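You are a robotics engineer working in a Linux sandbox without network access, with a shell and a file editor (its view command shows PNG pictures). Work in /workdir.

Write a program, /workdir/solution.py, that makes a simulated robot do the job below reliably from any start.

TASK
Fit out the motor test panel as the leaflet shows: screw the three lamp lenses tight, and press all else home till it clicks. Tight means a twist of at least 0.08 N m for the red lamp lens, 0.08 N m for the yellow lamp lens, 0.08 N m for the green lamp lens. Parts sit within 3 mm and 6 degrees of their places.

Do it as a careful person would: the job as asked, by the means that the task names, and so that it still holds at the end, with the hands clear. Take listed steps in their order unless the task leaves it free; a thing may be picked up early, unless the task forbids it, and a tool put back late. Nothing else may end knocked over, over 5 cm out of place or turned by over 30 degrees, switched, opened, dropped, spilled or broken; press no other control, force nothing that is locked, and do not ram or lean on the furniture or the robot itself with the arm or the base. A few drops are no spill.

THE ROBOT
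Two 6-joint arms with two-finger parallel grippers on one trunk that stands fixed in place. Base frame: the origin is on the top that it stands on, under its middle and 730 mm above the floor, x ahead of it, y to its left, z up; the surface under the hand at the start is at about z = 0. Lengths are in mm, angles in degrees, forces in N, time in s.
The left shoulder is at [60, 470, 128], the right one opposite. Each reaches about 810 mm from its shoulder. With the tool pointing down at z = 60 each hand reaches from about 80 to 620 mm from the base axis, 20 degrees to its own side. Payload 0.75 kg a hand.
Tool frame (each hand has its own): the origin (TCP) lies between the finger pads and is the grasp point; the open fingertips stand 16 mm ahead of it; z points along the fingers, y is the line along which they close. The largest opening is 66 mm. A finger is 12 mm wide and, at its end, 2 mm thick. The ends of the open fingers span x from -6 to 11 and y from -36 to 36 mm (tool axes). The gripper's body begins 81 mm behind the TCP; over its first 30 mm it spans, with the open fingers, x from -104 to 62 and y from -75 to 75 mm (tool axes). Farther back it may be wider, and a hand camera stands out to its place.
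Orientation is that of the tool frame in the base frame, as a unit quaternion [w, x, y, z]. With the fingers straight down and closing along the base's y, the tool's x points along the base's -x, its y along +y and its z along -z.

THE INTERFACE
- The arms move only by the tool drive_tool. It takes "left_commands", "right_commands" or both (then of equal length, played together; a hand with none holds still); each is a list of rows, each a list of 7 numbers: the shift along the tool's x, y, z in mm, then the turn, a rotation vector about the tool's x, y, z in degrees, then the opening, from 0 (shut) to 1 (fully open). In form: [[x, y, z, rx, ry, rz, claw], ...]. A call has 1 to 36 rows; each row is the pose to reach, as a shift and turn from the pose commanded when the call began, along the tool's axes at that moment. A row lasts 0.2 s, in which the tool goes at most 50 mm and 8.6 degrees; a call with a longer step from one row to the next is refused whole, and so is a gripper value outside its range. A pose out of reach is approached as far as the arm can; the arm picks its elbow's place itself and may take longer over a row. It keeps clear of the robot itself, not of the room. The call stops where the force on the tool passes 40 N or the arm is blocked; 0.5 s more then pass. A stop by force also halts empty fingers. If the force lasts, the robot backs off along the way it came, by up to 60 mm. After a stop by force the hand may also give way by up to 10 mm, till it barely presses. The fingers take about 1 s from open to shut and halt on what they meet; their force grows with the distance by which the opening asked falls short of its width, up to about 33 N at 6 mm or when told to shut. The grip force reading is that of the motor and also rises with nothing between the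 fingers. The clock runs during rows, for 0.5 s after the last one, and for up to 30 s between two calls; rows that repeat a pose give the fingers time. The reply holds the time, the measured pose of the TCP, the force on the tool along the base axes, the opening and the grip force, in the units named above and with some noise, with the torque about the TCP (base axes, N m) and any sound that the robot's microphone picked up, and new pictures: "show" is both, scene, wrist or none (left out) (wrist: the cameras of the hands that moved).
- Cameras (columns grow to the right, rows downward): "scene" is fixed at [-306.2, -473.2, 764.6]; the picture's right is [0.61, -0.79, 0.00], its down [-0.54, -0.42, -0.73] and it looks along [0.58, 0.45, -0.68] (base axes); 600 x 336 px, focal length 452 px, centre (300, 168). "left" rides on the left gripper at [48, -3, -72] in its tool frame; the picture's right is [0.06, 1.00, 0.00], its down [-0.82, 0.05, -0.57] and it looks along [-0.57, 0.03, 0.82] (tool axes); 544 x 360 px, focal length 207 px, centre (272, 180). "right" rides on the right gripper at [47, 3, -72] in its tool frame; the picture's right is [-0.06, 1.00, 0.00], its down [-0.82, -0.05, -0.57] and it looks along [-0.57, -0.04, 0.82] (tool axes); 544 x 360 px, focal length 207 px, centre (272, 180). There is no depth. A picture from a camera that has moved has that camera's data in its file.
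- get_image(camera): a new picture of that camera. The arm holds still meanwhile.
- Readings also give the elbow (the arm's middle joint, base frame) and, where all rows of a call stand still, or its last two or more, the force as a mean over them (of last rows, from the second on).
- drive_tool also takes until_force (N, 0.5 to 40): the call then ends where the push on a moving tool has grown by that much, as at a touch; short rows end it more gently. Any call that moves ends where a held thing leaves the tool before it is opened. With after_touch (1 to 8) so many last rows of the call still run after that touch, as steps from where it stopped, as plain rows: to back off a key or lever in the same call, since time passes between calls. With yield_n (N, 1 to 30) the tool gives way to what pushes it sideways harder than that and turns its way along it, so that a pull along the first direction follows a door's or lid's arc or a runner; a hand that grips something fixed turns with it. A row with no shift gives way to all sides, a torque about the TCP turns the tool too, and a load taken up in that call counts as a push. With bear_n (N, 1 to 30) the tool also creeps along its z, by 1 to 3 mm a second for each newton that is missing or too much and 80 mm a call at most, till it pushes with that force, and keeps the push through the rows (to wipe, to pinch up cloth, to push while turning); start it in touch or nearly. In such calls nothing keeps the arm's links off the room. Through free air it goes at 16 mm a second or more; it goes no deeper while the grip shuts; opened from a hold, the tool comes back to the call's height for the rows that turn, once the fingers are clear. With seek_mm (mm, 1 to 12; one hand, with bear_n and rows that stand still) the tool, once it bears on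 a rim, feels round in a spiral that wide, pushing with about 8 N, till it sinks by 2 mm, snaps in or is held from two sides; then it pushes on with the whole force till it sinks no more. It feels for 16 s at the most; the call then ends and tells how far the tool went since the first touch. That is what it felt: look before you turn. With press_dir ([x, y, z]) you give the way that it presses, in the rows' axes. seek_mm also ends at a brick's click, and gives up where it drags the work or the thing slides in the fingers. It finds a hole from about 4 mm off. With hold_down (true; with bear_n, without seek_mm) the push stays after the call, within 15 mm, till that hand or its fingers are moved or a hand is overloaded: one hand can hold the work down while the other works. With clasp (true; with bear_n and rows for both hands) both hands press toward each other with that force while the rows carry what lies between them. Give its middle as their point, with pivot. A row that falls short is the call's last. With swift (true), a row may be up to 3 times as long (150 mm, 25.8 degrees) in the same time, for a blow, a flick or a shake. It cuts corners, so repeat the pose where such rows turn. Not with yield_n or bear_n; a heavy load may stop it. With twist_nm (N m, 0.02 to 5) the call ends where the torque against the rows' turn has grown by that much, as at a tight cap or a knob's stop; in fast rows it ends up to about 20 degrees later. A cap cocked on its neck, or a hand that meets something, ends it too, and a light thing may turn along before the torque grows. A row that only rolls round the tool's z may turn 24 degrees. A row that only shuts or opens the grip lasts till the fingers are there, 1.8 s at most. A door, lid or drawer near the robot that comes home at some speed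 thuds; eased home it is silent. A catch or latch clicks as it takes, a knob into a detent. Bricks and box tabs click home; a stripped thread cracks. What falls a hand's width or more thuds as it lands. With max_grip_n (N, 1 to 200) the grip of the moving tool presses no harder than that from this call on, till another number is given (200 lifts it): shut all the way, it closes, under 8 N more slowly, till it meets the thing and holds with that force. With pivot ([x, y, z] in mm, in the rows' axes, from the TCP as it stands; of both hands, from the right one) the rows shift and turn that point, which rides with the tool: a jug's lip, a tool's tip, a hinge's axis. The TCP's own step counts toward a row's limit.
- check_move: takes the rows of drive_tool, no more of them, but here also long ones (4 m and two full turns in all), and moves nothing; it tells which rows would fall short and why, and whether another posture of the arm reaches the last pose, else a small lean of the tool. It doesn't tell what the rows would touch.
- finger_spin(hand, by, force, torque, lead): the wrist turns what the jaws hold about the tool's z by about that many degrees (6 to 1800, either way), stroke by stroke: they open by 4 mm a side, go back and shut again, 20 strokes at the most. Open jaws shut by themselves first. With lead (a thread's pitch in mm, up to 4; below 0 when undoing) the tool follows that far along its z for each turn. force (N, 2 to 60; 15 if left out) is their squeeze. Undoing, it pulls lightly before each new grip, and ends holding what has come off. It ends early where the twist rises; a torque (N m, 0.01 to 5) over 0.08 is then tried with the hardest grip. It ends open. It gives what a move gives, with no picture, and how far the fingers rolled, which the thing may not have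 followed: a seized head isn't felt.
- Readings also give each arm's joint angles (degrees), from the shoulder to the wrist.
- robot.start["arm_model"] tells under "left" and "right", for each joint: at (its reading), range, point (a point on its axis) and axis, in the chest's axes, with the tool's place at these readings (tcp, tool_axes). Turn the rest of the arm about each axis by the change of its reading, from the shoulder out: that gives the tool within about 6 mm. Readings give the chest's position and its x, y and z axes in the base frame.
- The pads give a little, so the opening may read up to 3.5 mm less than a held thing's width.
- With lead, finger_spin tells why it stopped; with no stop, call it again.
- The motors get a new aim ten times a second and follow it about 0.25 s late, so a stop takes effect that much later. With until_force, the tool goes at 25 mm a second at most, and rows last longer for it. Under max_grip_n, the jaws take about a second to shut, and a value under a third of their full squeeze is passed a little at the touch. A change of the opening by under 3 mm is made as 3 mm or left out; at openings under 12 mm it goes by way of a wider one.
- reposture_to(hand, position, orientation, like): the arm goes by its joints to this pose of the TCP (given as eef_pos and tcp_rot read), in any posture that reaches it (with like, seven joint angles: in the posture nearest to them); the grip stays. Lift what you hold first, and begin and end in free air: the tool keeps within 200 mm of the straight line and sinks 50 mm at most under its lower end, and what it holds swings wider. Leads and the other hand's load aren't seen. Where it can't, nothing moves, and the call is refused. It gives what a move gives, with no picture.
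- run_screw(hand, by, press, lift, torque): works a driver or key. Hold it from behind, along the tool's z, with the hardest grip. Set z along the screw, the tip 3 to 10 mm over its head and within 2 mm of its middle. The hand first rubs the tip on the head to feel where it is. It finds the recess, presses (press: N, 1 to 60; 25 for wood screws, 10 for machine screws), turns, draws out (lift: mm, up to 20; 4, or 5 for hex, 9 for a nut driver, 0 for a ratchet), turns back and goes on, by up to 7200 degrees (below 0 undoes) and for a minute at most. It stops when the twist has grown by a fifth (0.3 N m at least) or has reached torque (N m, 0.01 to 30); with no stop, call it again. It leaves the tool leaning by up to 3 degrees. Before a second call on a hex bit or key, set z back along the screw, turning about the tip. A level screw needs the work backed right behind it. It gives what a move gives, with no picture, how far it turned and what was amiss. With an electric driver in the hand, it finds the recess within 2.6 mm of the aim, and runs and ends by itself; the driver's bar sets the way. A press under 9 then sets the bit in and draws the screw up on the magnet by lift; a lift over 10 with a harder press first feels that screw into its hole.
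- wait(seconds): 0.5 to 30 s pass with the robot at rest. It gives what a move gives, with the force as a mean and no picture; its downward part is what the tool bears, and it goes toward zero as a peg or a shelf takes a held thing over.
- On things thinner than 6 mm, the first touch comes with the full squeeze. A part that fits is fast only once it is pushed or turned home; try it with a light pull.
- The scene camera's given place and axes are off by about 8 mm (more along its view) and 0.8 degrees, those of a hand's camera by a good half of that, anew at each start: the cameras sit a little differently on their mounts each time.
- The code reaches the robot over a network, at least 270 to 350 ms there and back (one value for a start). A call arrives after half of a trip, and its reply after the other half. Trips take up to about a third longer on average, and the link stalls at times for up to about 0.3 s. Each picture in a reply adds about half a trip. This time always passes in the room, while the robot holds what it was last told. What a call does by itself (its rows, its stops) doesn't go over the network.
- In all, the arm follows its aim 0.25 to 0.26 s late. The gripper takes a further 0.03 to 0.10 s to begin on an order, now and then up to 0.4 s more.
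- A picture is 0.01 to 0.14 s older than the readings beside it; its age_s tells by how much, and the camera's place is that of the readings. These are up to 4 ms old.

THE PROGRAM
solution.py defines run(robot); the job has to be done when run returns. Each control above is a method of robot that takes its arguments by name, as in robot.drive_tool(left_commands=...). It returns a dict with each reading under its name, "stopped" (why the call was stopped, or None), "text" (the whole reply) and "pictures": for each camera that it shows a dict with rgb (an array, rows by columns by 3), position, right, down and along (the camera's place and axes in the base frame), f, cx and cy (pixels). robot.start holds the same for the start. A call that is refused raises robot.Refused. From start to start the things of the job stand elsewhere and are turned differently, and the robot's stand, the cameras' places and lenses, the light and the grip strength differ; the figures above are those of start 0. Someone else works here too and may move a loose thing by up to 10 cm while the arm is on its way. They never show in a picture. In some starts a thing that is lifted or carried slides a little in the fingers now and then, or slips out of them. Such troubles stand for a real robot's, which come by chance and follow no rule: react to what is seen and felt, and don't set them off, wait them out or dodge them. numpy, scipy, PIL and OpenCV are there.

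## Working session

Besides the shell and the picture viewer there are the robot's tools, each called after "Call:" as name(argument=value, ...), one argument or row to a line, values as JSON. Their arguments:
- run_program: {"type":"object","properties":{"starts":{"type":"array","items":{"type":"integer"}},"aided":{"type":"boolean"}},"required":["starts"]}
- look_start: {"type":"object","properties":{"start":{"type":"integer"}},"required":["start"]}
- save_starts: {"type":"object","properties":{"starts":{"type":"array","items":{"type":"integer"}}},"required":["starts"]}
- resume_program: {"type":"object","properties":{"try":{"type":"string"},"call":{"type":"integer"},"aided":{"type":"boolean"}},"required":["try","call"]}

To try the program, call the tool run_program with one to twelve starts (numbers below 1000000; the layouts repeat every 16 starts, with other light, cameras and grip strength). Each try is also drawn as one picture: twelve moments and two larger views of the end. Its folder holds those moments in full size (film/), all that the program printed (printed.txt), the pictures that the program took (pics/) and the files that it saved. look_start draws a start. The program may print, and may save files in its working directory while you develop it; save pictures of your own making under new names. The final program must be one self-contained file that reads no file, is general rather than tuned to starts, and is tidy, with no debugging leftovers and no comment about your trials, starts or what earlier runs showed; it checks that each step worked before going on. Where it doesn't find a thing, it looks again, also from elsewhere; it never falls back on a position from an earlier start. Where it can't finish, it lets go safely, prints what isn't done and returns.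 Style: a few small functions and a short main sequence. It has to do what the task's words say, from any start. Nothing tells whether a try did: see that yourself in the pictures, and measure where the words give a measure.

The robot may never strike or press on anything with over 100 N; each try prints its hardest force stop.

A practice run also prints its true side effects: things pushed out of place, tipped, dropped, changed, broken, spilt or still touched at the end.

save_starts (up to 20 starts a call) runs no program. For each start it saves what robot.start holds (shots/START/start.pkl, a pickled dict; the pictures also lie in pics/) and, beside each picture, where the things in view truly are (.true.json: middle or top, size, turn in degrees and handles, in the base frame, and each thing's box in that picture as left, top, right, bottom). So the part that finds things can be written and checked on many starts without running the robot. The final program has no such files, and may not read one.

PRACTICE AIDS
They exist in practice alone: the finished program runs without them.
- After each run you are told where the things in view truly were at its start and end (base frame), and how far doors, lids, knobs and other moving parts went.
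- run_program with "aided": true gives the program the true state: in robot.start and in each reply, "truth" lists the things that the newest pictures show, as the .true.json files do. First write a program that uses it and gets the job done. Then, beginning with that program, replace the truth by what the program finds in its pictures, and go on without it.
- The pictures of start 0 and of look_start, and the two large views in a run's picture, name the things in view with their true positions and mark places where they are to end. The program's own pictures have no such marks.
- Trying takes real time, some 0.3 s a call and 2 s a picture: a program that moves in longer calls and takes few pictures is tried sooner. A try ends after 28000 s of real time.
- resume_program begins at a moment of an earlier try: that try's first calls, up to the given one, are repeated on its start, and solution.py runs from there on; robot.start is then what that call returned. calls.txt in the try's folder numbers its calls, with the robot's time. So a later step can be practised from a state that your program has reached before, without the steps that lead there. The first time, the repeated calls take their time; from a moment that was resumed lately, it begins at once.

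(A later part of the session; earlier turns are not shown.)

```bash
cd /workdir; cat src/a_geom.py src/b_kin.py src/c_shape.py src/d_parts.py
```

```text
"""Fit out the motor test panel: find each part, stand it up if need be, and push or screw it home."""
import functools
import itertools

import cv2
import numpy as np
from scipy.optimize import least_squares
from scipy.spatial import ConvexHull
from scipy.spatial.transform import Rotation

cv2.setNumThreads(1)

# ---------------------------------------------------------------- poses (4 x 4 matrices; mm and degrees)
X, Y, Z = np.eye(3)
DOWN = np.diag([-1.0, 1.0, -1.0])


def rot(vector):
    return cv2.Rodrigues(np.radians(np.asarray(vector, float)))[0]


def rotvec(R):
    return np.degrees(Rotation.from_matrix(R[:3, :3]).as_rotvec())


def pose(R=np.eye(3), p=(0, 0, 0)):
    T = np.eye(4)
    T[:3, :3], T[:3, 3] = R, p
    return T


def inv(T):
    return pose(T[:3, :3].T, -T[:3, :3].T @ T[:3, 3])


def apply(T, points):
    return np.asarray(points, float) @ T[:3, :3].T + T[:3, 3]


def shifted(T, by):
    return pose(T[:3, :3], T[:3, 3] + by)


def step(x):
    """The pose made of the shift x[:3] and the rotation vector x[3:]."""
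    return pose(rot(x[3:]), x[:3])


def unstep(T):
    return np.r_[T[:3, 3], rotvec(T)]


def squared(T):
    """The same pose, with the rounding errors taken out of its axes."""
    u, _, v = np.linalg.svd(T[:3, :3])
    return pose(u @ v, T[:3, 3])


def between(A, B, share):
    return pose(A[:3, :3] @ rot(share * rotvec(inv(A) @ B)), A[:3, 3] + share * (B[:3, 3] - A[:3, 3]))


def unit(v):
    return v / (np.linalg.norm(v, axis=-1, keepdims=True) + 1e-12)


def angle(a, b):
    return np.degrees(np.arccos(np.clip(unit(a) @ unit(b), -1, 1)))


def pointing_down(p, yaw=0, lean=0):
    """A tool pose at p; a positive lean raises the camera's side of the hand."""
    return pose(rot(yaw * Z) @ DOWN @ rot(lean * Y), p)


# ---------------------------------------------------------------- the arms' joints
SIDE = {'left': 1, 'right': -1}
UPPER_ARM, FOREARM, HAND_LENGTH, ELBOW_BEND = 305.85, 300.0, 199.75, 11.23
JOINT_LOW, JOINT_HIGH = np.array([-150, -60, 14, -120, 14, -168]), np.array([150, 64, 168, 120, 121, 168])


def shoulder(side):
    return np.array([60.0, 470.0 * side, 128.0])


def turns(degrees, i, j):
    """Rotation matrices, one for each angle, that turn axis i toward axis j."""
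    a = np.radians(degrees)
    R = np.zeros(np.shape(a) + (3, 3)) + np.eye(3)
    R[..., i, i] = R[..., j, j] = np.cos(a)
    R[..., j, i], R[..., i, j] = np.sin(a), -np.sin(a)
    return R


def links(side, q):
    """Elbow, wrist and tool pose for joint angles q (one set or many)."""
    waist = turns(-side * q[..., 0], 0, 1)
    elbow = shoulder(side) + UPPER_ARM * (waist @ turns(q[..., 1] + ELBOW_BEND, 2, 0))[..., 2]
    forearm = waist @ turns(q[..., 1] + q[..., 2], 2, 0)
    wrist = elbow + FOREARM * forearm[..., 2]
    T = np.zeros(q.shape[:-1] + (4, 4)) + np.eye(4)
    T[..., :3, :3] = forearm @ turns(-side * q[..., 3], 0, 1) @ turns(q[..., 4], 2, 0) @ turns(-side * q[..., 5], 0, 1)
    T[..., :3, 3] = wrist + HAND_LENGTH * T[..., :3, 2]
    return elbow, wrist, T


def forward(side, q):
    return links(side, q)[2]


def inverse(side, T):
    """Joint angles for tool poses (one or many); out of reach the arm comes out stretched."""
    w = T[..., :3, 3] - HAND_LENGTH * T[..., :3, 2] - shoulder(side)
    out = np.hypot(w[..., 0], w[..., 1])
    far = np.clip(np.hypot(out, w[..., 2]), 20, UPPER_ARM + FOREARM - 0.01)
    waist = np.degrees(np.arctan2(w[..., 1], w[..., 0]))
    bend = np.degrees(np.arccos((far ** 2 - UPPER_ARM ** 2 - FOREARM ** 2) / (2 * UPPER_ARM * FOREARM)))
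    upper = np.degrees(np.arctan2(out, w[..., 2]) - np.arccos((far ** 2 + UPPER_ARM ** 2 - FOREARM ** 2) / (2 * UPPER_ARM * far)))
    W = turns(-upper - bend, 2, 0) @ turns(-waist, 0, 1) @ T[..., :3, :3]
    roll, pitch, spin = np.degrees([np.arctan2(W[..., 1, 2], W[..., 0, 2]), np.arccos(np.clip(W[..., 2, 2], -1, 1)),
                                    np.arctan2(W[..., 2, 1], -W[..., 2, 0])])
    return np.stack([-side * waist, upper - ELBOW_BEND, bend + ELBOW_BEND, -side * roll, pitch, -side * spin], -1)


def joint_room(q):
    """Degrees left to the nearest joint limit."""
    return np.minimum(q - JOINT_LOW, JOINT_HIGH - q).min(-1)


def jacobian(side, q):
    """Shift and turn of the tool, in base axes, for a degree of each joint."""
    T, moved = forward(side, q), forward(side, q + 0.01 * np.eye(6))
    spin = moved[:, :3, :3] @ T[:3, :3].T
    return np.c_[moved[:, :3, 3] - T[:3, 3], np.degrees(spin[:, [2, 0, 1], [1, 2, 0]])].T / 0.01


# ---------------------------------------------------------------- shapes, made of convex pieces
def box(low, high, round_by=0.0):
    """The corner points of a box; with round_by, of one whose edges are rounded."""
    low, high = np.array(low, float), np.array(high, float)
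    signs = np.array(list(itertools.product((-1, 1), repeat=3)))
    ways = unit(np.array([w for w in itertools.product((0, 1), repeat=3) if any(w)], float)) if round_by else np.zeros((1, 3))
    corners = (low + high) / 2 + signs * ((high - low) / 2 - round_by)
    return (corners[:, None] + round_by * signs[:, None] * ways).reshape(-1, 3)


def lathe(profile, at=(0, 0), sides=32):
    """Points of a body turned about z; profile lists (radius, z)."""
    a = np.arange(sides) * 2 * np.pi / sides
    return np.vstack([np.c_[at[0] + r * np.cos(a), at[1] + r * np.sin(a), np.full(sides, z)] for r, z in profile])


def block(middle, half, heights, round_by=0.1):
    """Points of a rectangle with rounded corners at each of the heights."""
    ring = lathe([(1, 0)], sides=12)[:, :2] @ rot(15 * Z)[:2, :2] / np.cos(np.radians(15))
    ring = round_by * ring + middle + np.sign(ring) * (np.array(half) - round_by)
    return np.vstack([np.c_[ring, np.full(12, z)] for z in heights])


class Piece:
    """A convex body, or a flat mark that shows toward `facing`. Its outline is looked for if it has a tint."""

    def __init__(self, points, tint=None, facing=None):
        self.points, self.tint, self.facing = np.asarray(points, float), tint, facing
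        self.middle = (self.points.min(0) + self.points.max(0)) / 2
        self.radius = np.linalg.norm(self.points - self.middle, axis=1).max()
        if facing is None:
            planes = ConvexHull(self.points).equations
            self.planes = planes[np.unique(planes.round(3), axis=0, return_index=True)[1]]

    def blocks(self, eye, points, grow):
        """Which points this piece, grown by so much, hides from the eye."""
        a = self.planes[:, :3] @ eye + self.planes[:, 3] - grow
        b = points @ self.planes[:, :3].T + self.planes[:, 3] - grow
        t = a / np.where(a == b, 1e-9, a - b)
        return np.where(a > 0, np.where(b < 0, t, 2), 0).max(1) < np.where((a <= 0) & (b > 0), t, 1).min(1)


class Shape(tuple):
    """The pieces of one rigid thing."""

    def __new__(cls, *pieces):
        return super().__new__(cls, pieces)

    def __init__(self, *pieces):
        self.solids = [k for k, piece in enumerate(self) if piece.facing is None]
        self.corners = np.vstack([self[k].points for k in self.solids])
        self.middle = (self.corners.min(0) + self.corners.max(0)) / 2
        self.tints = np.array([piece.tint or '' for piece in self])
        self.balls = np.array([[*self[k].middle, self[k].radius] for k in self.solids])

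    def blocks(self, eye, points, grow, owners=-1):
        """Which points are hidden from the eye by a piece that is not their own."""
        rays, to = unit(points - eye), self.balls[:, :3] - eye
        near = (to ** 2).sum(1)[:, None] - (to @ rays.T) ** 2 < (self.balls[:, 3:] + 2 * abs(grow)) ** 2
        hidden = np.zeros(len(points), bool)
        for i in np.flatnonzero(near.any(1)):
            asked = near[i] & ~hidden & (owners != self.solids[i])
            hidden[asked] = self[self.solids[i]].blocks(eye, points[asked], grow)
        return hidden


class Thing:
    def __init__(self, shape, T):
        self.shape, self.T = shape, T

    @property
    def middle(self):
        return apply(self.T, self.shape.middle)


# ---------------------------------------------------------------- the things of the job
def pins(places):
    return [Piece(lathe([(2, 0), (2, -8), (1, -9)], at, 8), 'brass') for at in places]


def holes(places, z):
    return [Piece(lathe([(2.15, z)], at, 12), 'dark', Z) for at in places]


# Panel and boards have their axes as seen from the robot: x away from it, y to the left, z up from the table.
PANEL_TOP, SOCKET_TOP, FUSE_BASE_TOP, LAMP_DISC_TOP = 33.1, 43.4, 38.6, 36.9
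LINK_PLACES = [(0, -35), (0, -70), (0, -105)]
RELAY_PLACES = [(72, -35), (72, -100)]
FUSE_PLACES = [(0, 38), (0, 74), (0, 110)]
LAMP_PLACES = [(-72, 75), (-72, 0), (-72, -75)]
RING_PLACES = [(72, 105), (72, 45)]
LINK_PINS, RELAY_PINS = np.array([(-9.5, 0), (9.5, 0)]), np.array([(9, 0), (-7, 9), (-7, -9)])
BOARD_TOP, NEST_TOP = 9.0, 20.0
NESTS, LINK_HOLDERS = [(60, -75), (-10, -75)], [(60, 85), (60, 45), (60, 5)]


def panel_shape():
    pieces = [Piece(box((-105.1, -140.1, 2.8), (105.1, 140.1, PANEL_TOP), 3.6), 'grey'),
              Piece(block(FUSE_PLACES[1], (28.9, 50.9), [PANEL_TOP, FUSE_BASE_TOP], 1), 'dark')]
    for at in LINK_PLACES:
        pieces += [Piece(block(at, (20, 11), [PANEL_TOP, SOCKET_TOP - 0.1], 2)),
                   Piece(block(at, (20, 11), [SOCKET_TOP - 0.1], 2), 'light', Z), *holes(LINK_PINS + at, SOCKET_TOP)]
    for at in RELAY_PLACES:
        pieces += [Piece(block(at, (19.9, 19.9), [PANEL_TOP, SOCKET_TOP], 2), 'dark'), *holes(RELAY_PINS + at, SOCKET_TOP + 0.1)]
    for _, y in FUSE_PLACES:
        pieces += [Piece(block((x, y), (3.7, 9.9), [FUSE_BASE_TOP, 49.6])) for x in (-20, 20)]
    for at in LAMP_PLACES:
        pieces += [Piece(lathe([(15, LAMP_DISC_TOP)], at), 'light', Z), Piece(lathe([(15, PANEL_TOP), (15, LAMP_DISC_TOP - 0.1)], at, 16)),
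                   Piece(lathe([(9.3, LAMP_DISC_TOP), (9.3, 42.7)], at, 16), 'brass'), Piece(lathe([(4, 42.7), (4, 51)], at, 8))]
    for at, r in zip(RING_PLACES, (21.35, 18.3)):
        pieces += [Piece(lathe([(r, 41.8)], at), 'light', Z), Piece(lathe([(r, PANEL_TOP), (r, 41.7)], at, 16))]
    return Shape(*pieces)


def board_shape(*fittings):
    return Shape(Piece(block((0, 0), (110, 115), [0, BOARD_TOP]), 'tan'), Piece(block((-98, 0), (9, 55), [BOARD_TOP + 0.1]), 'grey', Z), *fittings)


def capacitor_shape(r, height, band, band_tint, tint, top_tint):
    return Shape(Piece(lathe([(r + 0.1, z) for z in band]), band_tint), Piece(lathe([(r - 1.6, height + 0.2)]), top_tint, Z),
                 Piece(lathe([(r - 0.5, 0), (r, 0.7), (r, height - 0.7), (r - 0.5, height)]), tint))


def relay_shape(tint, *extras):
    return Shape(Piece(box((-16.9, -16.9, 5), (16.9, 16.9, 44), 1.8), tint), Piece(box((-16.8, -16.8, 0), (16.8, 16.8, 6.1), 0.8), 'dark'),
                 Piece(block((-11, 0), (4, 12.7), [44.5]), 'white', Z), Piece(box((-17.1, -14.1, 25.3), (-17, 14.1, 34.7)), 'grey', -X),
                 *pins(RELAY_PINS), *extras)


def lens_shape(tint):
    profile = [(13.35, 0), (13.35, 14), (12.95, 17), (11.65, 20), (8.2, 23), (3.5, 24.6), (1, 25)]
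    return Shape(Piece(lathe(profile, sides=24), tint), Piece(lathe([(9.6, -0.1)], sides=24), 'dark', -Z))


@functools.lru_cache(None)
def finger_shape(gap):
    """Both fingers in the tool's axes: the blade, whose outline is known well, and the bulge behind it."""
    blade = [(-1.4, -0.1, 16), (8.5, -0.1, 16), (-1.4, 1.75, 16), (8.5, 1.75, 16), (18.5, 23.9, -34), (18.5, 5.3, -34),
             (-32.85, 8.8, -70), (-32.85, 28.8, -70), (18.5, 23.9, -70)]
    bulge = [(x, y, z) for x, z, far in [(-20, -32, 24), (18, -32, 24), (27, -40, 33), (28, -60, 36), (20, -85, 36), (-20, -85, 36)]
             for y in (12, far)]
    return Shape(*[Piece((np.array(points) + gap / 2 * Y) * (1, side, 1), tint)
                   for side in (1, -1) for points, tint in ((blade, 'dark'), (bulge, None))])


PANEL = panel_shape()
FUSE_BOARD = board_shape(*[Piece(block((x, y), (4.5, 11), [BOARD_TOP, 23])) for x in (-25, -65) for y in (5, -40, -85)])
RELAY_BOARD = board_shape(*[Piece(block(at, (21, 21), [BOARD_TOP, NEST_TOP])) for at in NESTS],
                          *[Piece(block(at, (20, 11), [BOARD_TOP, NEST_TOP])) for at in LINK_HOLDERS],
                          *holes([pin + at for at in LINK_HOLDERS for pin in LINK_PINS], NEST_TOP + 0.1))
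LEAFLET = Shape(Piece([(x, y, z) for x, z in ((-96, 0), (50, 265), (96, 0)) for y in (-210, 210)], 'white'))
TRUNK = Shape(Piece(lathe([(60, 0), (60, 400)])),
              *[Piece(lathe([(r, 0), (r, top)], (60, y))) for y in (-470, 470) for r, top in ((116, 20), (80, 200))])

UPRIGHT, LYING, FLAT, OVERTURNED = np.eye(3), rot(90 * Y), rot(90 * X), rot(180 * X)
ROUND, HALF_TURN, KEYED = range(0, 360, 15), (0, 180), (0,)
LEANS = [0, 20, -20, 35, -35, 40, -40, 45, -45, 50, -50, 55, -55, 70, -70, 90, -90]


def grips(closing, width, heights, leans, depths, cost=0.0):
    """Ways to hold a part, as (tool pose in its axes, width, cost). The pads close along the given level direction on
    the point at such a height, which lies so far behind the fingertips; with lean 0 they come from the part's top."""
    found = []
    for (i, height), lean, depth, roll in itertools.product(enumerate(heights), leans, depths, (0, 180)):
        R = rot((closing - 90) * Z) @ DOWN @ rot(lean * Y) @ rot(roll * Z)
        pad = (3.5 * min(1, 6 / depth), 0, 16 - depth)
        found.append((pose(R, height * Z - R @ pad), width, cost + 0.1 * i + 0.6 * (1 - depth / max(depths)) ** 2))
    return found


class Kind:
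    """A sort of part. Its first piece has the tint by which it is spotted; z runs up through it as it is fitted."""

    def __init__(self, name, shape, spins, attitudes, rests, holds, seats, stands=(), steepest=57):
        self.name, self.shape, self.attitudes, self.rests, self.steepest = name, shape, attitudes, rests, steepest
        self.spins = np.array([pose(rot(spin * Z)) for spin in spins])
        self.round, self.patch = len(spins) > 2, np.prod(np.sort(np.ptp(shape[0].points, axis=0))[[0, 2]])
        self.grips, self.widths, self.grip_costs = map(np.array, zip(*holds))
        self.seats, self.stands = seats, [pose(p=(*at, NEST_TOP)) for at in stands]


def seats_at(places, z, R=UPRIGHT):
    return [pose(R, (*at, z)) for at in places]


def capacitor(name, shape, place):
    width, _, height = np.ptp(shape.corners, axis=0)
    return Kind(name, shape, ROUND, [LYING, UPRIGHT, OVERTURNED], [UPRIGHT, LYING],
                grips(90, width, (0.6 * height, 0.45 * height, 0.75 * height), LEANS + [180, 135, -135], (14, 10, 6)), seats_at([place], PANEL_TOP))


def relay(name, shape, place):
    sides = [LYING @ rot(turn * Z) for turn in (0, 90, 180, 270)]
    holds = [grip for closing in (0, 90) for grip in grips(closing, 34, (25, 18, 33), LEANS, (14, 8))]
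    return Kind(name, shape, KEYED, sides + [UPRIGHT], sides, holds, seats_at([place], SOCKET_TOP), NESTS)


def lens(tint, place):
    return Kind(tint + ' lamp lens', lens_shape(tint), ROUND, [UPRIGHT, LYING, OVERTURNED], [UPRIGHT, LYING],
                grips(90, 27, (9, 12), LEANS + [180, 135, -135, 130, -130, 140, -140], (7, 4)), seats_at([place], LAMP_DISC_TOP), steepest=10)


BLACK_CAPACITOR = capacitor('black capacitor', capacitor_shape(17.8, 59.6, (26.7, 45.1), 'yellow', 'dark', 'light'), RING_PLACES[0])
WHITE_CAPACITOR = capacitor('white capacitor', capacitor_shape(15, 51.7, (23.6, 38.1), 'blue', 'white', None), RING_PLACES[1])
RELAY = relay('orange relay', relay_shape('orange'), RELAY_PLACES[0])
TIMER = relay('blue timer', relay_shape('blue', Piece(lathe([(7.2, 44), (7.2, 47.9)], (5, 0), 16), 'dark')), RELAY_PLACES[1])
FUSE = Kind('fuse', Shape(*[Piece(lathe([(6.7, -z), (6.7, z)], sides=16), tint) for z, tint in ((3.5, 'red'), (16, 'white'), (25.3, 'grey'))]),
            ROUND, [LYING], [LYING], grips(90, 13.5, (0, 6, -6), (90, -90, 70, -70, 110, -110), (5.5, 4)),
            seats_at(FUSE_PLACES, FUSE_BASE_TOP + 8.5, LYING))
COVER = Kind('fuse cover', Shape(Piece(box((-6.5, -20, 27), (6.5, 20, 43.2), 2), 'dark'), Piece(box((-32.2, -54.1, 0), (32.2, 54.1, 28)), 'grey')),
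             HALF_TURN, [UPRIGHT], [UPRIGHT], grips(0, 13, (37,), (0, 20, -20), (6,)), seats_at(FUSE_PLACES[1:2], PANEL_TOP))
LINK = Kind('link plug', Shape(Piece(box((-15.7, -6.5, 0), (15.7, 6.5, 19.3), 1.2), 'red'), *pins(LINK_PINS)), HALF_TURN,
            [FLAT, UPRIGHT, LYING, OVERTURNED], [FLAT],
            grips(0, 31.5, (10, 13), LEANS + [180, 135, -135], (7, 4.5, 3)) + grips(90, 13, (10,), LEANS, (7, 4.5), 0.3),
            seats_at(LINK_PLACES, SOCKET_TOP), LINK_HOLDERS)
LENSES = [lens(tint, place) for tint, place in zip(('red', 'yellow', 'green'), LAMP_PLACES)]
LEAFLET_ORDER = [BLACK_CAPACITOR, WHITE_CAPACITOR, RELAY, TIMER, FUSE, COVER, LINK, *LENSES]
```

```bash
cd /workdir; cat src/e_fit.py src/f_hand.py src/g_find.py
```

```text
# ---------------------------------------------------------------- fitting shapes to the edges in pictures
TINTS = {
    'red': (0.04, 0.30, lambda r, g, b: r - g - np.maximum(g - b, 0)),
    'orange': (0.07, 0.18, lambda r, g, b: np.minimum(r - g, g - b)),
    'yellow': (0.06, 0.18, lambda r, g, b: np.minimum(r, g) - b - 0.6 * np.maximum(r - g, 0)),
    'green': (0.04, 0.18, lambda r, g, b: g - np.maximum(r, b)),
    'blue': (0.0, 0.12, lambda r, g, b: b - np.maximum(r, g)),
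    'brass': (0.06, 0.26, lambda r, g, b: (r + g) / 2 - b),
    'tan': (-0.02, 0.10, lambda r, g, b: r - b)}


def tint_level(tint, rgb):
    """A number that is higher inside a piece of this tint than around it."""
    r, g, b = rgb[..., 0], rgb[..., 1], rgb[..., 2]
    total = r + g + b + 24
    if tint in TINTS:
        low, high, chroma = TINTS[tint]
        return np.clip((chroma(r, g, b) / total - low) / (high - low), 0, 1)
    if tint in ('dark', 'light'):
        return np.log(total / 300) * (0.8 if tint == 'light' else -0.8)
    least = np.minimum(np.minimum(r, g), b)
    colour = (np.maximum(np.maximum(r, g), b) - least) / total
    return 1 - 7 * colour if tint == 'grey' else np.log((least + 8) / 100) - 3 * colour


class View:
    """A picture, the camera's pose, and the things of the hand that stand in the way."""

    def __init__(self, picture, T, in_hand=(), balance=1.0):
        self.picture, self.T, self.in_hand, self.levels = picture, T, list(in_hand), {}
        self.rgb, self.balance = np.asarray(picture['rgb'], np.float32), np.float32(balance)
        self.f, self.centre = picture['f'], np.array([picture['cx'], picture['cy']]) - 0.5

    def project(self, points):
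        """Pixels and depths of points that are given in the camera's axes."""
        return points[..., :2] / np.maximum(points[..., 2:], 1) * self.f + self.centre, points[..., 2]

    def pixels(self, points):
        return self.project(apply(inv(self.T), points))

    def holds(self, uv, margin=0):
        return ((uv > margin) & (uv < np.array(self.rgb.shape[1::-1]) - 1 - margin)).all(-1)

    def colours(self, uv, tint=None):
        """The colours at a table of pixels, or the smoothed level of one tint."""
        if tint and tint not in self.levels:
            self.levels[tint] = cv2.GaussianBlur(tint_level(tint, self.rgb * self.balance), (0, 0), 1.0)
        found = cv2.remap(self.levels[tint] if tint else self.rgb, uv.astype(np.float32), None, cv2.INTER_LINEAR, borderMode=cv2.BORDER_REPLICATE)
        return found if tint else found * self.balance

    def hidden(self, points, others=(), grow=1.5):
        """Which points are behind the hand or behind one of the other things."""
        out = np.zeros(len(points), bool)
        for thing in [*self.in_hand, *others]:
            back = inv(thing.T)
            out |= thing.shape.blocks(apply(back, self.T[:3, 3]), apply(back, points), grow)
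        return out

    def shows(self, points, others=()):
        return self.holds(self.pixels(points)[0], 3) & ~self.hidden(points, others)


def outline(shape, T, view, others=(), spacing=3.0, grow=1.5):
    """Points on the visible outlines of a shape, their outward normals in the picture, and where they come from."""
    to_camera = inv(view.T) @ T
    eye = inv(to_camera)[:3, 3]
    found = []
    for k, piece in enumerate(shape):
        if piece.tint is None or (piece.facing is not None and unit(eye - piece.middle) @ piece.facing < 0.2):
            continue
        uv, depth = view.project(apply(to_camera, piece.points))
        front = np.flatnonzero(depth > 5)
        if len(front) < 3:
            continue
        a = front[cv2.convexHull(uv[front].astype(np.float32), returnPoints=False)[:, 0]]
        b = np.roll(a, -1)
        along = uv[b] - uv[a]
        run = np.r_[0, np.cumsum(np.minimum(np.linalg.norm(along, axis=1), 300))]
        at = np.arange(0.5, int(np.clip(run[-1] / spacing, 8, 400))) * run[-1] / int(np.clip(run[-1] / spacing, 8, 400))
        i = np.minimum(np.searchsorted(run, at, 'right') - 1, len(a) - 1)
        w = (at - run[i]) / (run[i + 1] - run[i] + 1e-9)
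        points = piece.points[a[i]] + w[:, None] * (piece.points[b[i]] - piece.points[a[i]])
        found.append(np.c_[points, unit(along[i]) @ [[0, -1], [1, 0]], np.full(len(i), k), a[i], b[i], w])
    found = np.vstack(found) if found else np.zeros((0, 9))
    found = found[view.holds(view.project(apply(to_camera, found[:, :3]))[0], 3)]
    found = found[~shape.blocks(eye, found[:, :3], -0.25, found[:, 5])]
    return found[~view.hidden(apply(T, found[:, :3]), others, grow)]


def find_edges(shape, samples, uv, view, reach):
    """For each outline point: how far out along its normal the picture's edge lies, and how clear that edge is."""
    t = np.arange(-reach - 2.5, reach + 2.6, 0.5)
    rgb = view.colours(uv[:, None] + t[:, None] * samples[:, None, 3:5])
    tints = shape.tints[samples[:, 5].astype(int)]
    level = np.zeros(rgb.shape[:2])
    for tint in set(tints):
        level[tints == tint] = tint_level(tint, rgb[tints == tint])
    drop = (level[:, :-6] + level[:, 1:-5] - level[:, 5:-1] - level[:, 6:])[:, 2:-2] / 2
    best = np.argmax(np.sqrt(np.clip(drop, 0, 1)) * (1 - 0.5 * (t[5:-5] / (reach + 1)) ** 2), 1)
    rows = np.arange(len(uv))[:, None]
    near = rgb[rows, best[:, None] + np.arange(1, 10)]
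    slope = np.einsum('nsc,nc->ns', near[:, :-1] - near[:, 1:], unit(near[:, 1] - near[:, -2]))
    slope = np.maximum(slope - 0.25 * slope.max(1, keepdims=True), 0) + 1e-6
    fine = slope @ np.arange(-1.75, 2, 0.5) / slope.sum(1)
    return t[5 + best] + fine, np.clip((drop[rows[:, 0], best] - 0.06) / 0.25, 0, 1)


class Fit:
    """A fitted pose; `match` is the share of its outline that lies on edges, `known` its information matrix."""

    def __init__(self, T, match=0.0, count=0, known=np.zeros((6, 6))):
        self.T, self.match, self.count, self.known = T, match, count, known
        self.score = (match - 0.4) * count


def fit(shape, T, views, spread, frame=None, reaches=(8, 5, 3, 2, 2), others=(), spacing=3.0, grow=1.5, expected=None):
    """Move a shape onto the edges in the views. It may stray from the expected pose by about `spread` in `frame`."""
    expected = T if expected is None else expected
    frame = pose(p=expected[:3, 3]) if frame is None else frame
    prior = np.diag(1 / np.asarray(spread, float) ** 2)
    for reach in reaches:
        rows, gaps, clear = [], [], []
        for view in views:
            samples = outline(shape, T, view, others, spacing, grow)
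            if not len(samples):
                continue
            world = apply(T, samples[:, :3])
            uv, depth = view.pixels(world)
            gap, sure = find_edges(shape, samples, uv, view, reach)
            normal = np.c_[samples[:, 3:5], -((uv - view.centre) * samples[:, 3:5]).sum(1) / view.f] * (view.f / depth)[:, None]
            normal = normal @ view.T[:3, :3].T @ frame[:3, :3]
            rows.append(np.c_[normal, np.radians(np.cross(apply(inv(frame), world), normal))])
            gaps.append(gap)
            clear.append(sure)
        if sum(map(len, gaps)) < 6:
            return Fit(T)
        J, gap, clear = np.vstack(rows), np.concatenate(gaps), np.concatenate(clear)
        strayed, x = unstep(inv(frame) @ T @ inv(expected) @ frame), np.zeros(6)
        for width in reach * np.array([0.6, 0.4, 0.25, 0.25]):
            weight = clear / (1 + ((gap - J @ x) / width) ** 2) ** 2 / (0.35 * reach) ** 2
            known = J.T @ (J * weight[:, None])
            x = np.linalg.solve(known + prior, J.T @ (weight * gap) - prior @ strayed)
        T = squared(frame @ step(x) @ inv(frame) @ T)
    return Fit(T, np.mean(np.minimum(2 * clear, 1) * np.exp(-(gap - J @ x) ** 2 / 1.5)), len(gap), known)


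def slide(shape, T, views, reach, others=(), spacing=3.0, steps=6):
    """The level shift of a shape that puts most of its outline on edges: the score and the shifted pose."""
    shifts = np.linspace(-reach, reach, 2 * steps + 1)
    shifts = np.array(list(itertools.product(shifts, shifts, [0])))
    score = np.zeros(len(shifts))
    for view in views:
        samples = outline(shape, T, view, others, spacing)
        uv = view.project(apply(inv(view.T) @ T, samples[:, :3])[:, None] + shifts @ view.T[:3, :3])[0]
        tints = shape.tints[samples[:, 5].astype(int)]
        for tint in set(tints):
            at, out = uv[tints == tint], 2 * samples[tints == tint, None, 3:5]
            score += (np.clip((view.colours(at - out, tint) - view.colours(at + out, tint)) / 0.3, -1, 1) - 0.25).sum(0)
    return score.max(), shifted(T, shifts[score.argmax()])


# ---------------------------------------------------------------- a hand: where it truly is, and how it is moved
FULL_GAP = 66.0
# The readings are off by six joint offsets and by a shift and turn of the arm about its shoulder.
USUAL_ERRORS = np.array([0, 0.2, 0, 0, 0.15, 0, 0, 0, 0.4, 0, -0.3, 0])
ERROR_SPREAD = np.array([0.6, 0.5, 0.5, 2.6, 1.7, 2.8, 6, 4, 1.5, 0.3, 0.4, 0.4])
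STIFFNESS = np.radians([43, 265, 227, 78, 37, 10.4])  # N m for a degree that a joint is held off its command


class Trouble(Exception):
    """A step did not work out."""


def sag_and_friction(q):
    """For each joint, in degrees: how far the arm's weight bends it, and how far it trails a moving command."""
    s, c = np.sin(np.radians(q)), np.cos(np.radians(q))
    fore_s, fore_c = np.sin(np.radians(q[1] + q[2])), np.cos(np.radians(q[1] + q[2]))
    reach = (UPPER_ARM * np.sin(np.radians(q[1] + ELBOW_BEND)) + FOREARM * fore_s + 100 * (fore_s * c[4] + fore_c * s[4] * c[3])) / 500
    sag = [0, 1.62 * reach - 0.19, 0.36, -0.41 * fore_s * s[3] * s[4], 0.33 * (fore_s * c[3] * c[4] + fore_c * s[4]), -0.07]
    return np.array(sag), np.array([0.17, 0.35 + 0.79 * abs(reach), 0.44, 0.13, 0.19, 0.28])


def pose_gap(A, B):
    """Shift and turn from pose A to pose B, in base axes."""
    return np.r_[B[:3, 3] - A[:3, 3], rotvec(B[:3, :3] @ A[:3, :3].T)]


class Hand:
    def __init__(self, robot, name):
        self.robot, self.name, self.side = robot, name, SIDE[name]
        self.errors, self.balance = USUAL_ERRORS, np.ones(3)
        self.claw, self.aim, self.load, self.heard = 1.0, None, None, ''
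        self.read(robot.start)
        picture = robot.start['pictures'][name]
        camera = squared(pose(np.array([picture['right'], picture['down'], picture['along']]).T, picture['position']))
        self.mount = inv(forward(self.side, self.q)) @ camera

    def read(self, reply):
        """Take in a reply. The joint angles come rounded, so the pose reading refines them."""
        self.reply, self.gap = reply, reply[self.name + '_finger_gap']
        self.force, self.heard = np.array(reply[self.name + '_contact_force']), self.heard + str(reply.get('heard') or '')
        q = np.array(reply[self.name + '_joint angles'])[[0, 1, 3, 4, 5, 6]]
        T = pose(Rotation.from_quat(np.roll(reply[self.name + '_tcp_rot'], -1)).as_matrix(), reply[self.name + '_eef_pos'])
        weights = np.array([10, 10, 10, 15, 15, 15])
        J = jacobian(self.side, q) * weights[:, None]
        self.q = q + np.linalg.solve(J.T @ J + np.eye(6) / 0.035 ** 2, J.T @ (weights * pose_gap(forward(self.side, q), T)))

    def stand(self, errors):
        return pose(p=shoulder(self.side)) @ step(errors[6:]) @ pose(p=-shoulder(self.side))

    def tool(self, q, errors=None):
        """The tool's true pose at these joint readings."""
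        errors = self.errors if errors is None else errors
        return self.stand(errors) @ forward(self.side, q + errors[:6])

    def joints(self, T):
        return inverse(self.side, inv(self.stand(self.errors)) @ T) - self.errors[:6]

    @property
    def T(self):
        return self.tool(self.q)

    def find_mount(self, views):
        """Find how the camera truly sits on the hand, from where the fingers show in its pictures."""
        bare, fingers = [View(view.picture, self.mount) for view in views], finger_shape(round(views[0].gap))
        tries = [fit(fingers, pose(p=self.mount[:3, :3] @ (a, b, 0)), bare, (3, 3, 6, 0.3, 0.3, 0.3), self.mount, (16, 12, 8, 5, 3, 2),
                     spacing=8, expected=np.eye(4)) for a, b in ((0, 0), (4, 4), (4, -4), (-4, 4), (-4, -4))]
        self.mount = inv(max(tries, key=lambda found: found.match).T) @ self.mount

    def view(self, picture, q, gap):
        tool = self.tool(q)
        view = View(picture, tool @ self.mount, [Thing(finger_shape(round(gap)), tool)], self.balance)
        view.hand, view.q, view.gap = self, q, gap
        return view

    def renewed(self, view):
        """An earlier view, placed by what is now known about the arm."""
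        return self.view(view.picture, view.q, view.gap)

    def look(self):
        """The view from here: the picture that came with the last move, or else a new one."""
        pictures = self.reply.pop('pictures', None) or self.robot.get_image(camera=self.name)['pictures']
        return self.view(pictures[self.name], self.q, self.gap)

    def anchor(self):
        """Rows count from the last command, which is not read back: make it a known one."""
        self.aim = forward(self.side, self.q - sag_and_friction(self.q)[0])
        turn = np.roll(Rotation.from_matrix(self.aim[:3, :3]).as_quat(), 1)
        self.read(self.robot.reposture_to(hand=self.name, position=self.aim[:3, 3].tolist(), orientation=turn.tolist()))

    def send(self, commands, show='none', **options):
        """Play joint commands as rows, in as many calls as that takes. Returns why the robot stopped, if it did."""
        if self.aim is None:
            self.anchor()
        poses = [self.aim]
        for last, T in ((poses[-1], T) for T in forward(self.side, np.array(commands))):
            gap = pose_gap(last, T)
            count = int(max(np.linalg.norm(gap[:3]) / 49, np.linalg.norm(gap[3:]) / 8.4)) + 1
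            poses += [between(last, T, (k + 1) / count) for k in range(count)]
        poses = poses[1:]
        while poses:
            count = len(poses) if len(poses) <= 22 else min(20, len(poses) - 5)
            rows = [[*unstep(inv(self.aim) @ T).tolist(), self.claw] for T in poses[:count]]
            self.aim, poses = poses[count - 1], poses[count:]
            self.read(self.robot.drive_tool(**{self.name + '_commands': rows}, show='none' if poses else show, **options))
            if self.reply['stopped']:
                self.aim = forward(self.side, self.q)
                return self.reply['stopped']
            if 'out of reach' in self.reply['text']:
                self.aim = None
                return 'a pose is out of reach'

    def drive(self, route, speed=200, gap=None, show='none'):
        """Pass through joint positions, leading each joint by its sag and friction, and come to rest without strain."""
        self.claw = self.claw if gap is None else float(np.clip(gap / FULL_GAP, 0, 1))
        commands = []
        for a, b in zip([self.q, *route], route):
            moves = [pose_gap(*pair) for pair in itertools.pairwise(forward(self.side, np.linspace(a, b, 7)))]
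            count = int(max(np.linalg.norm(moves, axis=1).sum() / speed * 5, np.linalg.norm(np.array(moves)[:, 3:], axis=1).sum() / 7.4)) + 1
            for q in np.linspace(a, b, count + 1)[1:]:
                sag, friction = sag_and_friction(q)
                commands.append(q - sag + friction * np.clip((b - a) / 0.05, -1, 1))
        stopped = self.send(commands + commands[-1:] * 2 + [q - sag], show)
        if stopped:
            raise Trouble(f'the {self.name} hand was stopped: {stopped}')

    def line(self, T, speed=100, **options):
        """Go straight to a pose."""
        count = int(np.linalg.norm(pose_gap(self.T, T)) / (speed / 5.2)) + 1
        self.drive([self.joints(between(self.T, T, (k + 1) / count)) for k in range(count)], speed, **options)

    def push(self, T, force, through=None, circle=0, show='none'):
        """Push straight down through a point, at the hand's present height over T; with circle, feel round meanwhile.
        The joints are springs, so each is commanded past its place by as much as its share of the load bends it."""
        T = shifted(T, (self.T[2, 3] - T[2, 3]) * Z)
        q = self.joints(T)
        J, (sag, friction) = jacobian(self.side, q), sag_and_friction(q)
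        lever = np.zeros(3) if through is None else through - T[:3, 3]
        bend = J.T @ np.r_[np.degrees(-Z), np.cross(lever, -Z)] * force / 1000 / STIFFNESS
        bend += 0.6 * friction * np.clip(np.linalg.solve(J, np.r_[-Z, 0, 0, 0]) / 0.05, -1, 1) * min(force / 3, 1)
        now = inverse(self.side, self.aim)
        commands = list(np.linspace(now, q - sag + bend, 2 + int(np.abs(q - sag + bend - now).max() / 0.8))[1:])
        for turn in np.radians(np.arange(0, 721, 45) if circle else []):
            out, on = (np.linalg.solve(J, np.r_[np.cos(a), np.sin(a), 0, 0, 0, 0]) for a in (turn, turn + 1.2))
            commands.append(q - sag + bend + circle * min(1, 0.4 + turn / 8) * out + friction * (1, 0.5, 0.5, 1, 1, 1) * np.clip(on / 0.1, -1, 1))
        return self.send(commands + [q - sag + bend] * 3, show)

    def settle(self, T, within, tries=5):
        """Correct small misses until the tool is this close to its place, seen from above."""
        for _ in range(tries):
            if np.linalg.norm(pose_gap(self.T, T)[:3] * (1, 1, 0.4)) < within:
                return
            self.line(T)

    def set_gap(self, gap, show='none'):
        """Move the fingers alone."""
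        self.claw = float(np.clip(gap / FULL_GAP, 0, 1))
        self.read(self.robot.drive_tool(**{self.name + '_commands': [[0, 0, 0, 0, 0, 0, self.claw]] * 2}, show=show))


# ---------------------------------------------------------------- finding things in pictures
def levelled(T):
    """The nearest pose that stands flat on the table."""
    return pose(rot(np.degrees(np.arctan2(T[1, 0], T[0, 0])) * Z), T[:3, 3] * (1, 1, 0))


def hunt(shape, xs, ys, yaws, views, others=()):
    """The likeliest level poses of a large thing, anywhere in these ranges."""
    starts = itertools.product(np.arange(xs[0] + 30, xs[1] + 30, 60), np.arange(ys[0] + 30, ys[1] + 30, 60), yaws)
    slid = [slide(shape, pose(rot(yaw * Z), (x, y, 0)), views, 30, others, spacing=9, steps=7) for x, y, yaw in starts]
    return [T for _, T in sorted(slid, key=lambda tried: -tried[0])[:4]]


def fit_level(shape, guesses, views, others=()):
    tries = [fit(shape, T, views, (15, 15, 0.01, 0.01, 0.01, 6), reaches=(10, 7, 4, 3, 2), others=others, spacing=6, grow=4) for T in guesses]
    return max(tries, key=lambda found: found.score)


def fit_panel(view, guesses, others=()):
    """The panel's pose as this one view has it, however far off the camera's own pose may be."""
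    tries = [fit(PANEL, T, [view], (15, 15, 15, 5, 5, 5), view.T, (8, 6, 4, 3, 2, 2), others, 4, 2) for T in guesses]
    return max(tries, key=lambda found: found.score)


def spots(view, tint, fixtures):
    """Places near the table where the view shows a patch of this tint, each with its area."""
    level = tint_level(tint, cv2.blur(view.rgb, (2, 2)) * view.balance)
    _, _, stats, middles = cv2.connectedComponentsWithStats((level > (0.45 if tint in TINTS else 0.4)).astype(np.uint8))
    rays = np.c_[(middles[1:] - 0.5 - view.centre) / view.f, np.ones(len(middles) - 1)] @ view.T[:3, :3].T
    depth = (20 - view.T[2, 3]) / np.minimum(rays[:, 2], -1e-3)
    places = view.T[:3, 3] + rays * depth[:, None]
    areas = stats[1:, cv2.CC_STAT_AREA] * (depth / view.f) ** 2
    good = (areas > 25) & (areas < 4500) & (unit(rays)[:, 2] < -0.55) & ~view.hidden(places + 6 * Z, fixtures)
    return list(zip(places[good], areas[good]))


def best_views(views, place, others, count):
    """The views that show the surroundings of a place best: from near, from above and with little in the way."""
    ring, ranked = place + [(0, 0, 6), (16, 0, 6), (-16, 0, 6), (0, 16, 6), (0, -16, 6)], []
    for view in views:
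        way, shown = view.T[:3, 3] - place, view.shows(ring, others).sum()
        if shown >= 4 and unit(way)[2] > 0.45:
            ranked.append((np.linalg.norm(way) * (1.8 - 0.16 * shown) / unit(way)[2], view))
    return [view for _, view in sorted(ranked, key=lambda entry: entry[0])[:count]]


def fit_part(kind, T, views, others, spread=(5, 5, 4, 12, 12, 15)):
    return fit(kind.shape, T, views, spread, pose(p=apply(T, kind.shape.middle)), (5, 4, 3, 2, 2), others, 2.5)


def search(kind, place, views, others):
    """The best fit of a part whose tinted piece lies near a place, in whatever way it may be lying."""
    tries = []
    for R in kind.attitudes:
        slid = []
        for yaw in [0] if kind.round and abs(R[2, 2]) > 0.9 else range(0, 360, 20):
            T = pose(rot(yaw * Z) @ R)
            T[:2, 3] = place[:2] - apply(T, kind.shape[0].middle)[:2]
            T[2, 3] = 6 - apply(T, kind.shape.corners)[:, 2].min()
            slid.append(slide(kind.shape, T, views[:2], 9, others, steps=4))
        tries += [fit_part(kind, T, views, others) for _, T in sorted(slid, key=lambda tried: -tried[0])[:3]]
    return max(tries, key=lambda found: found.score)
```

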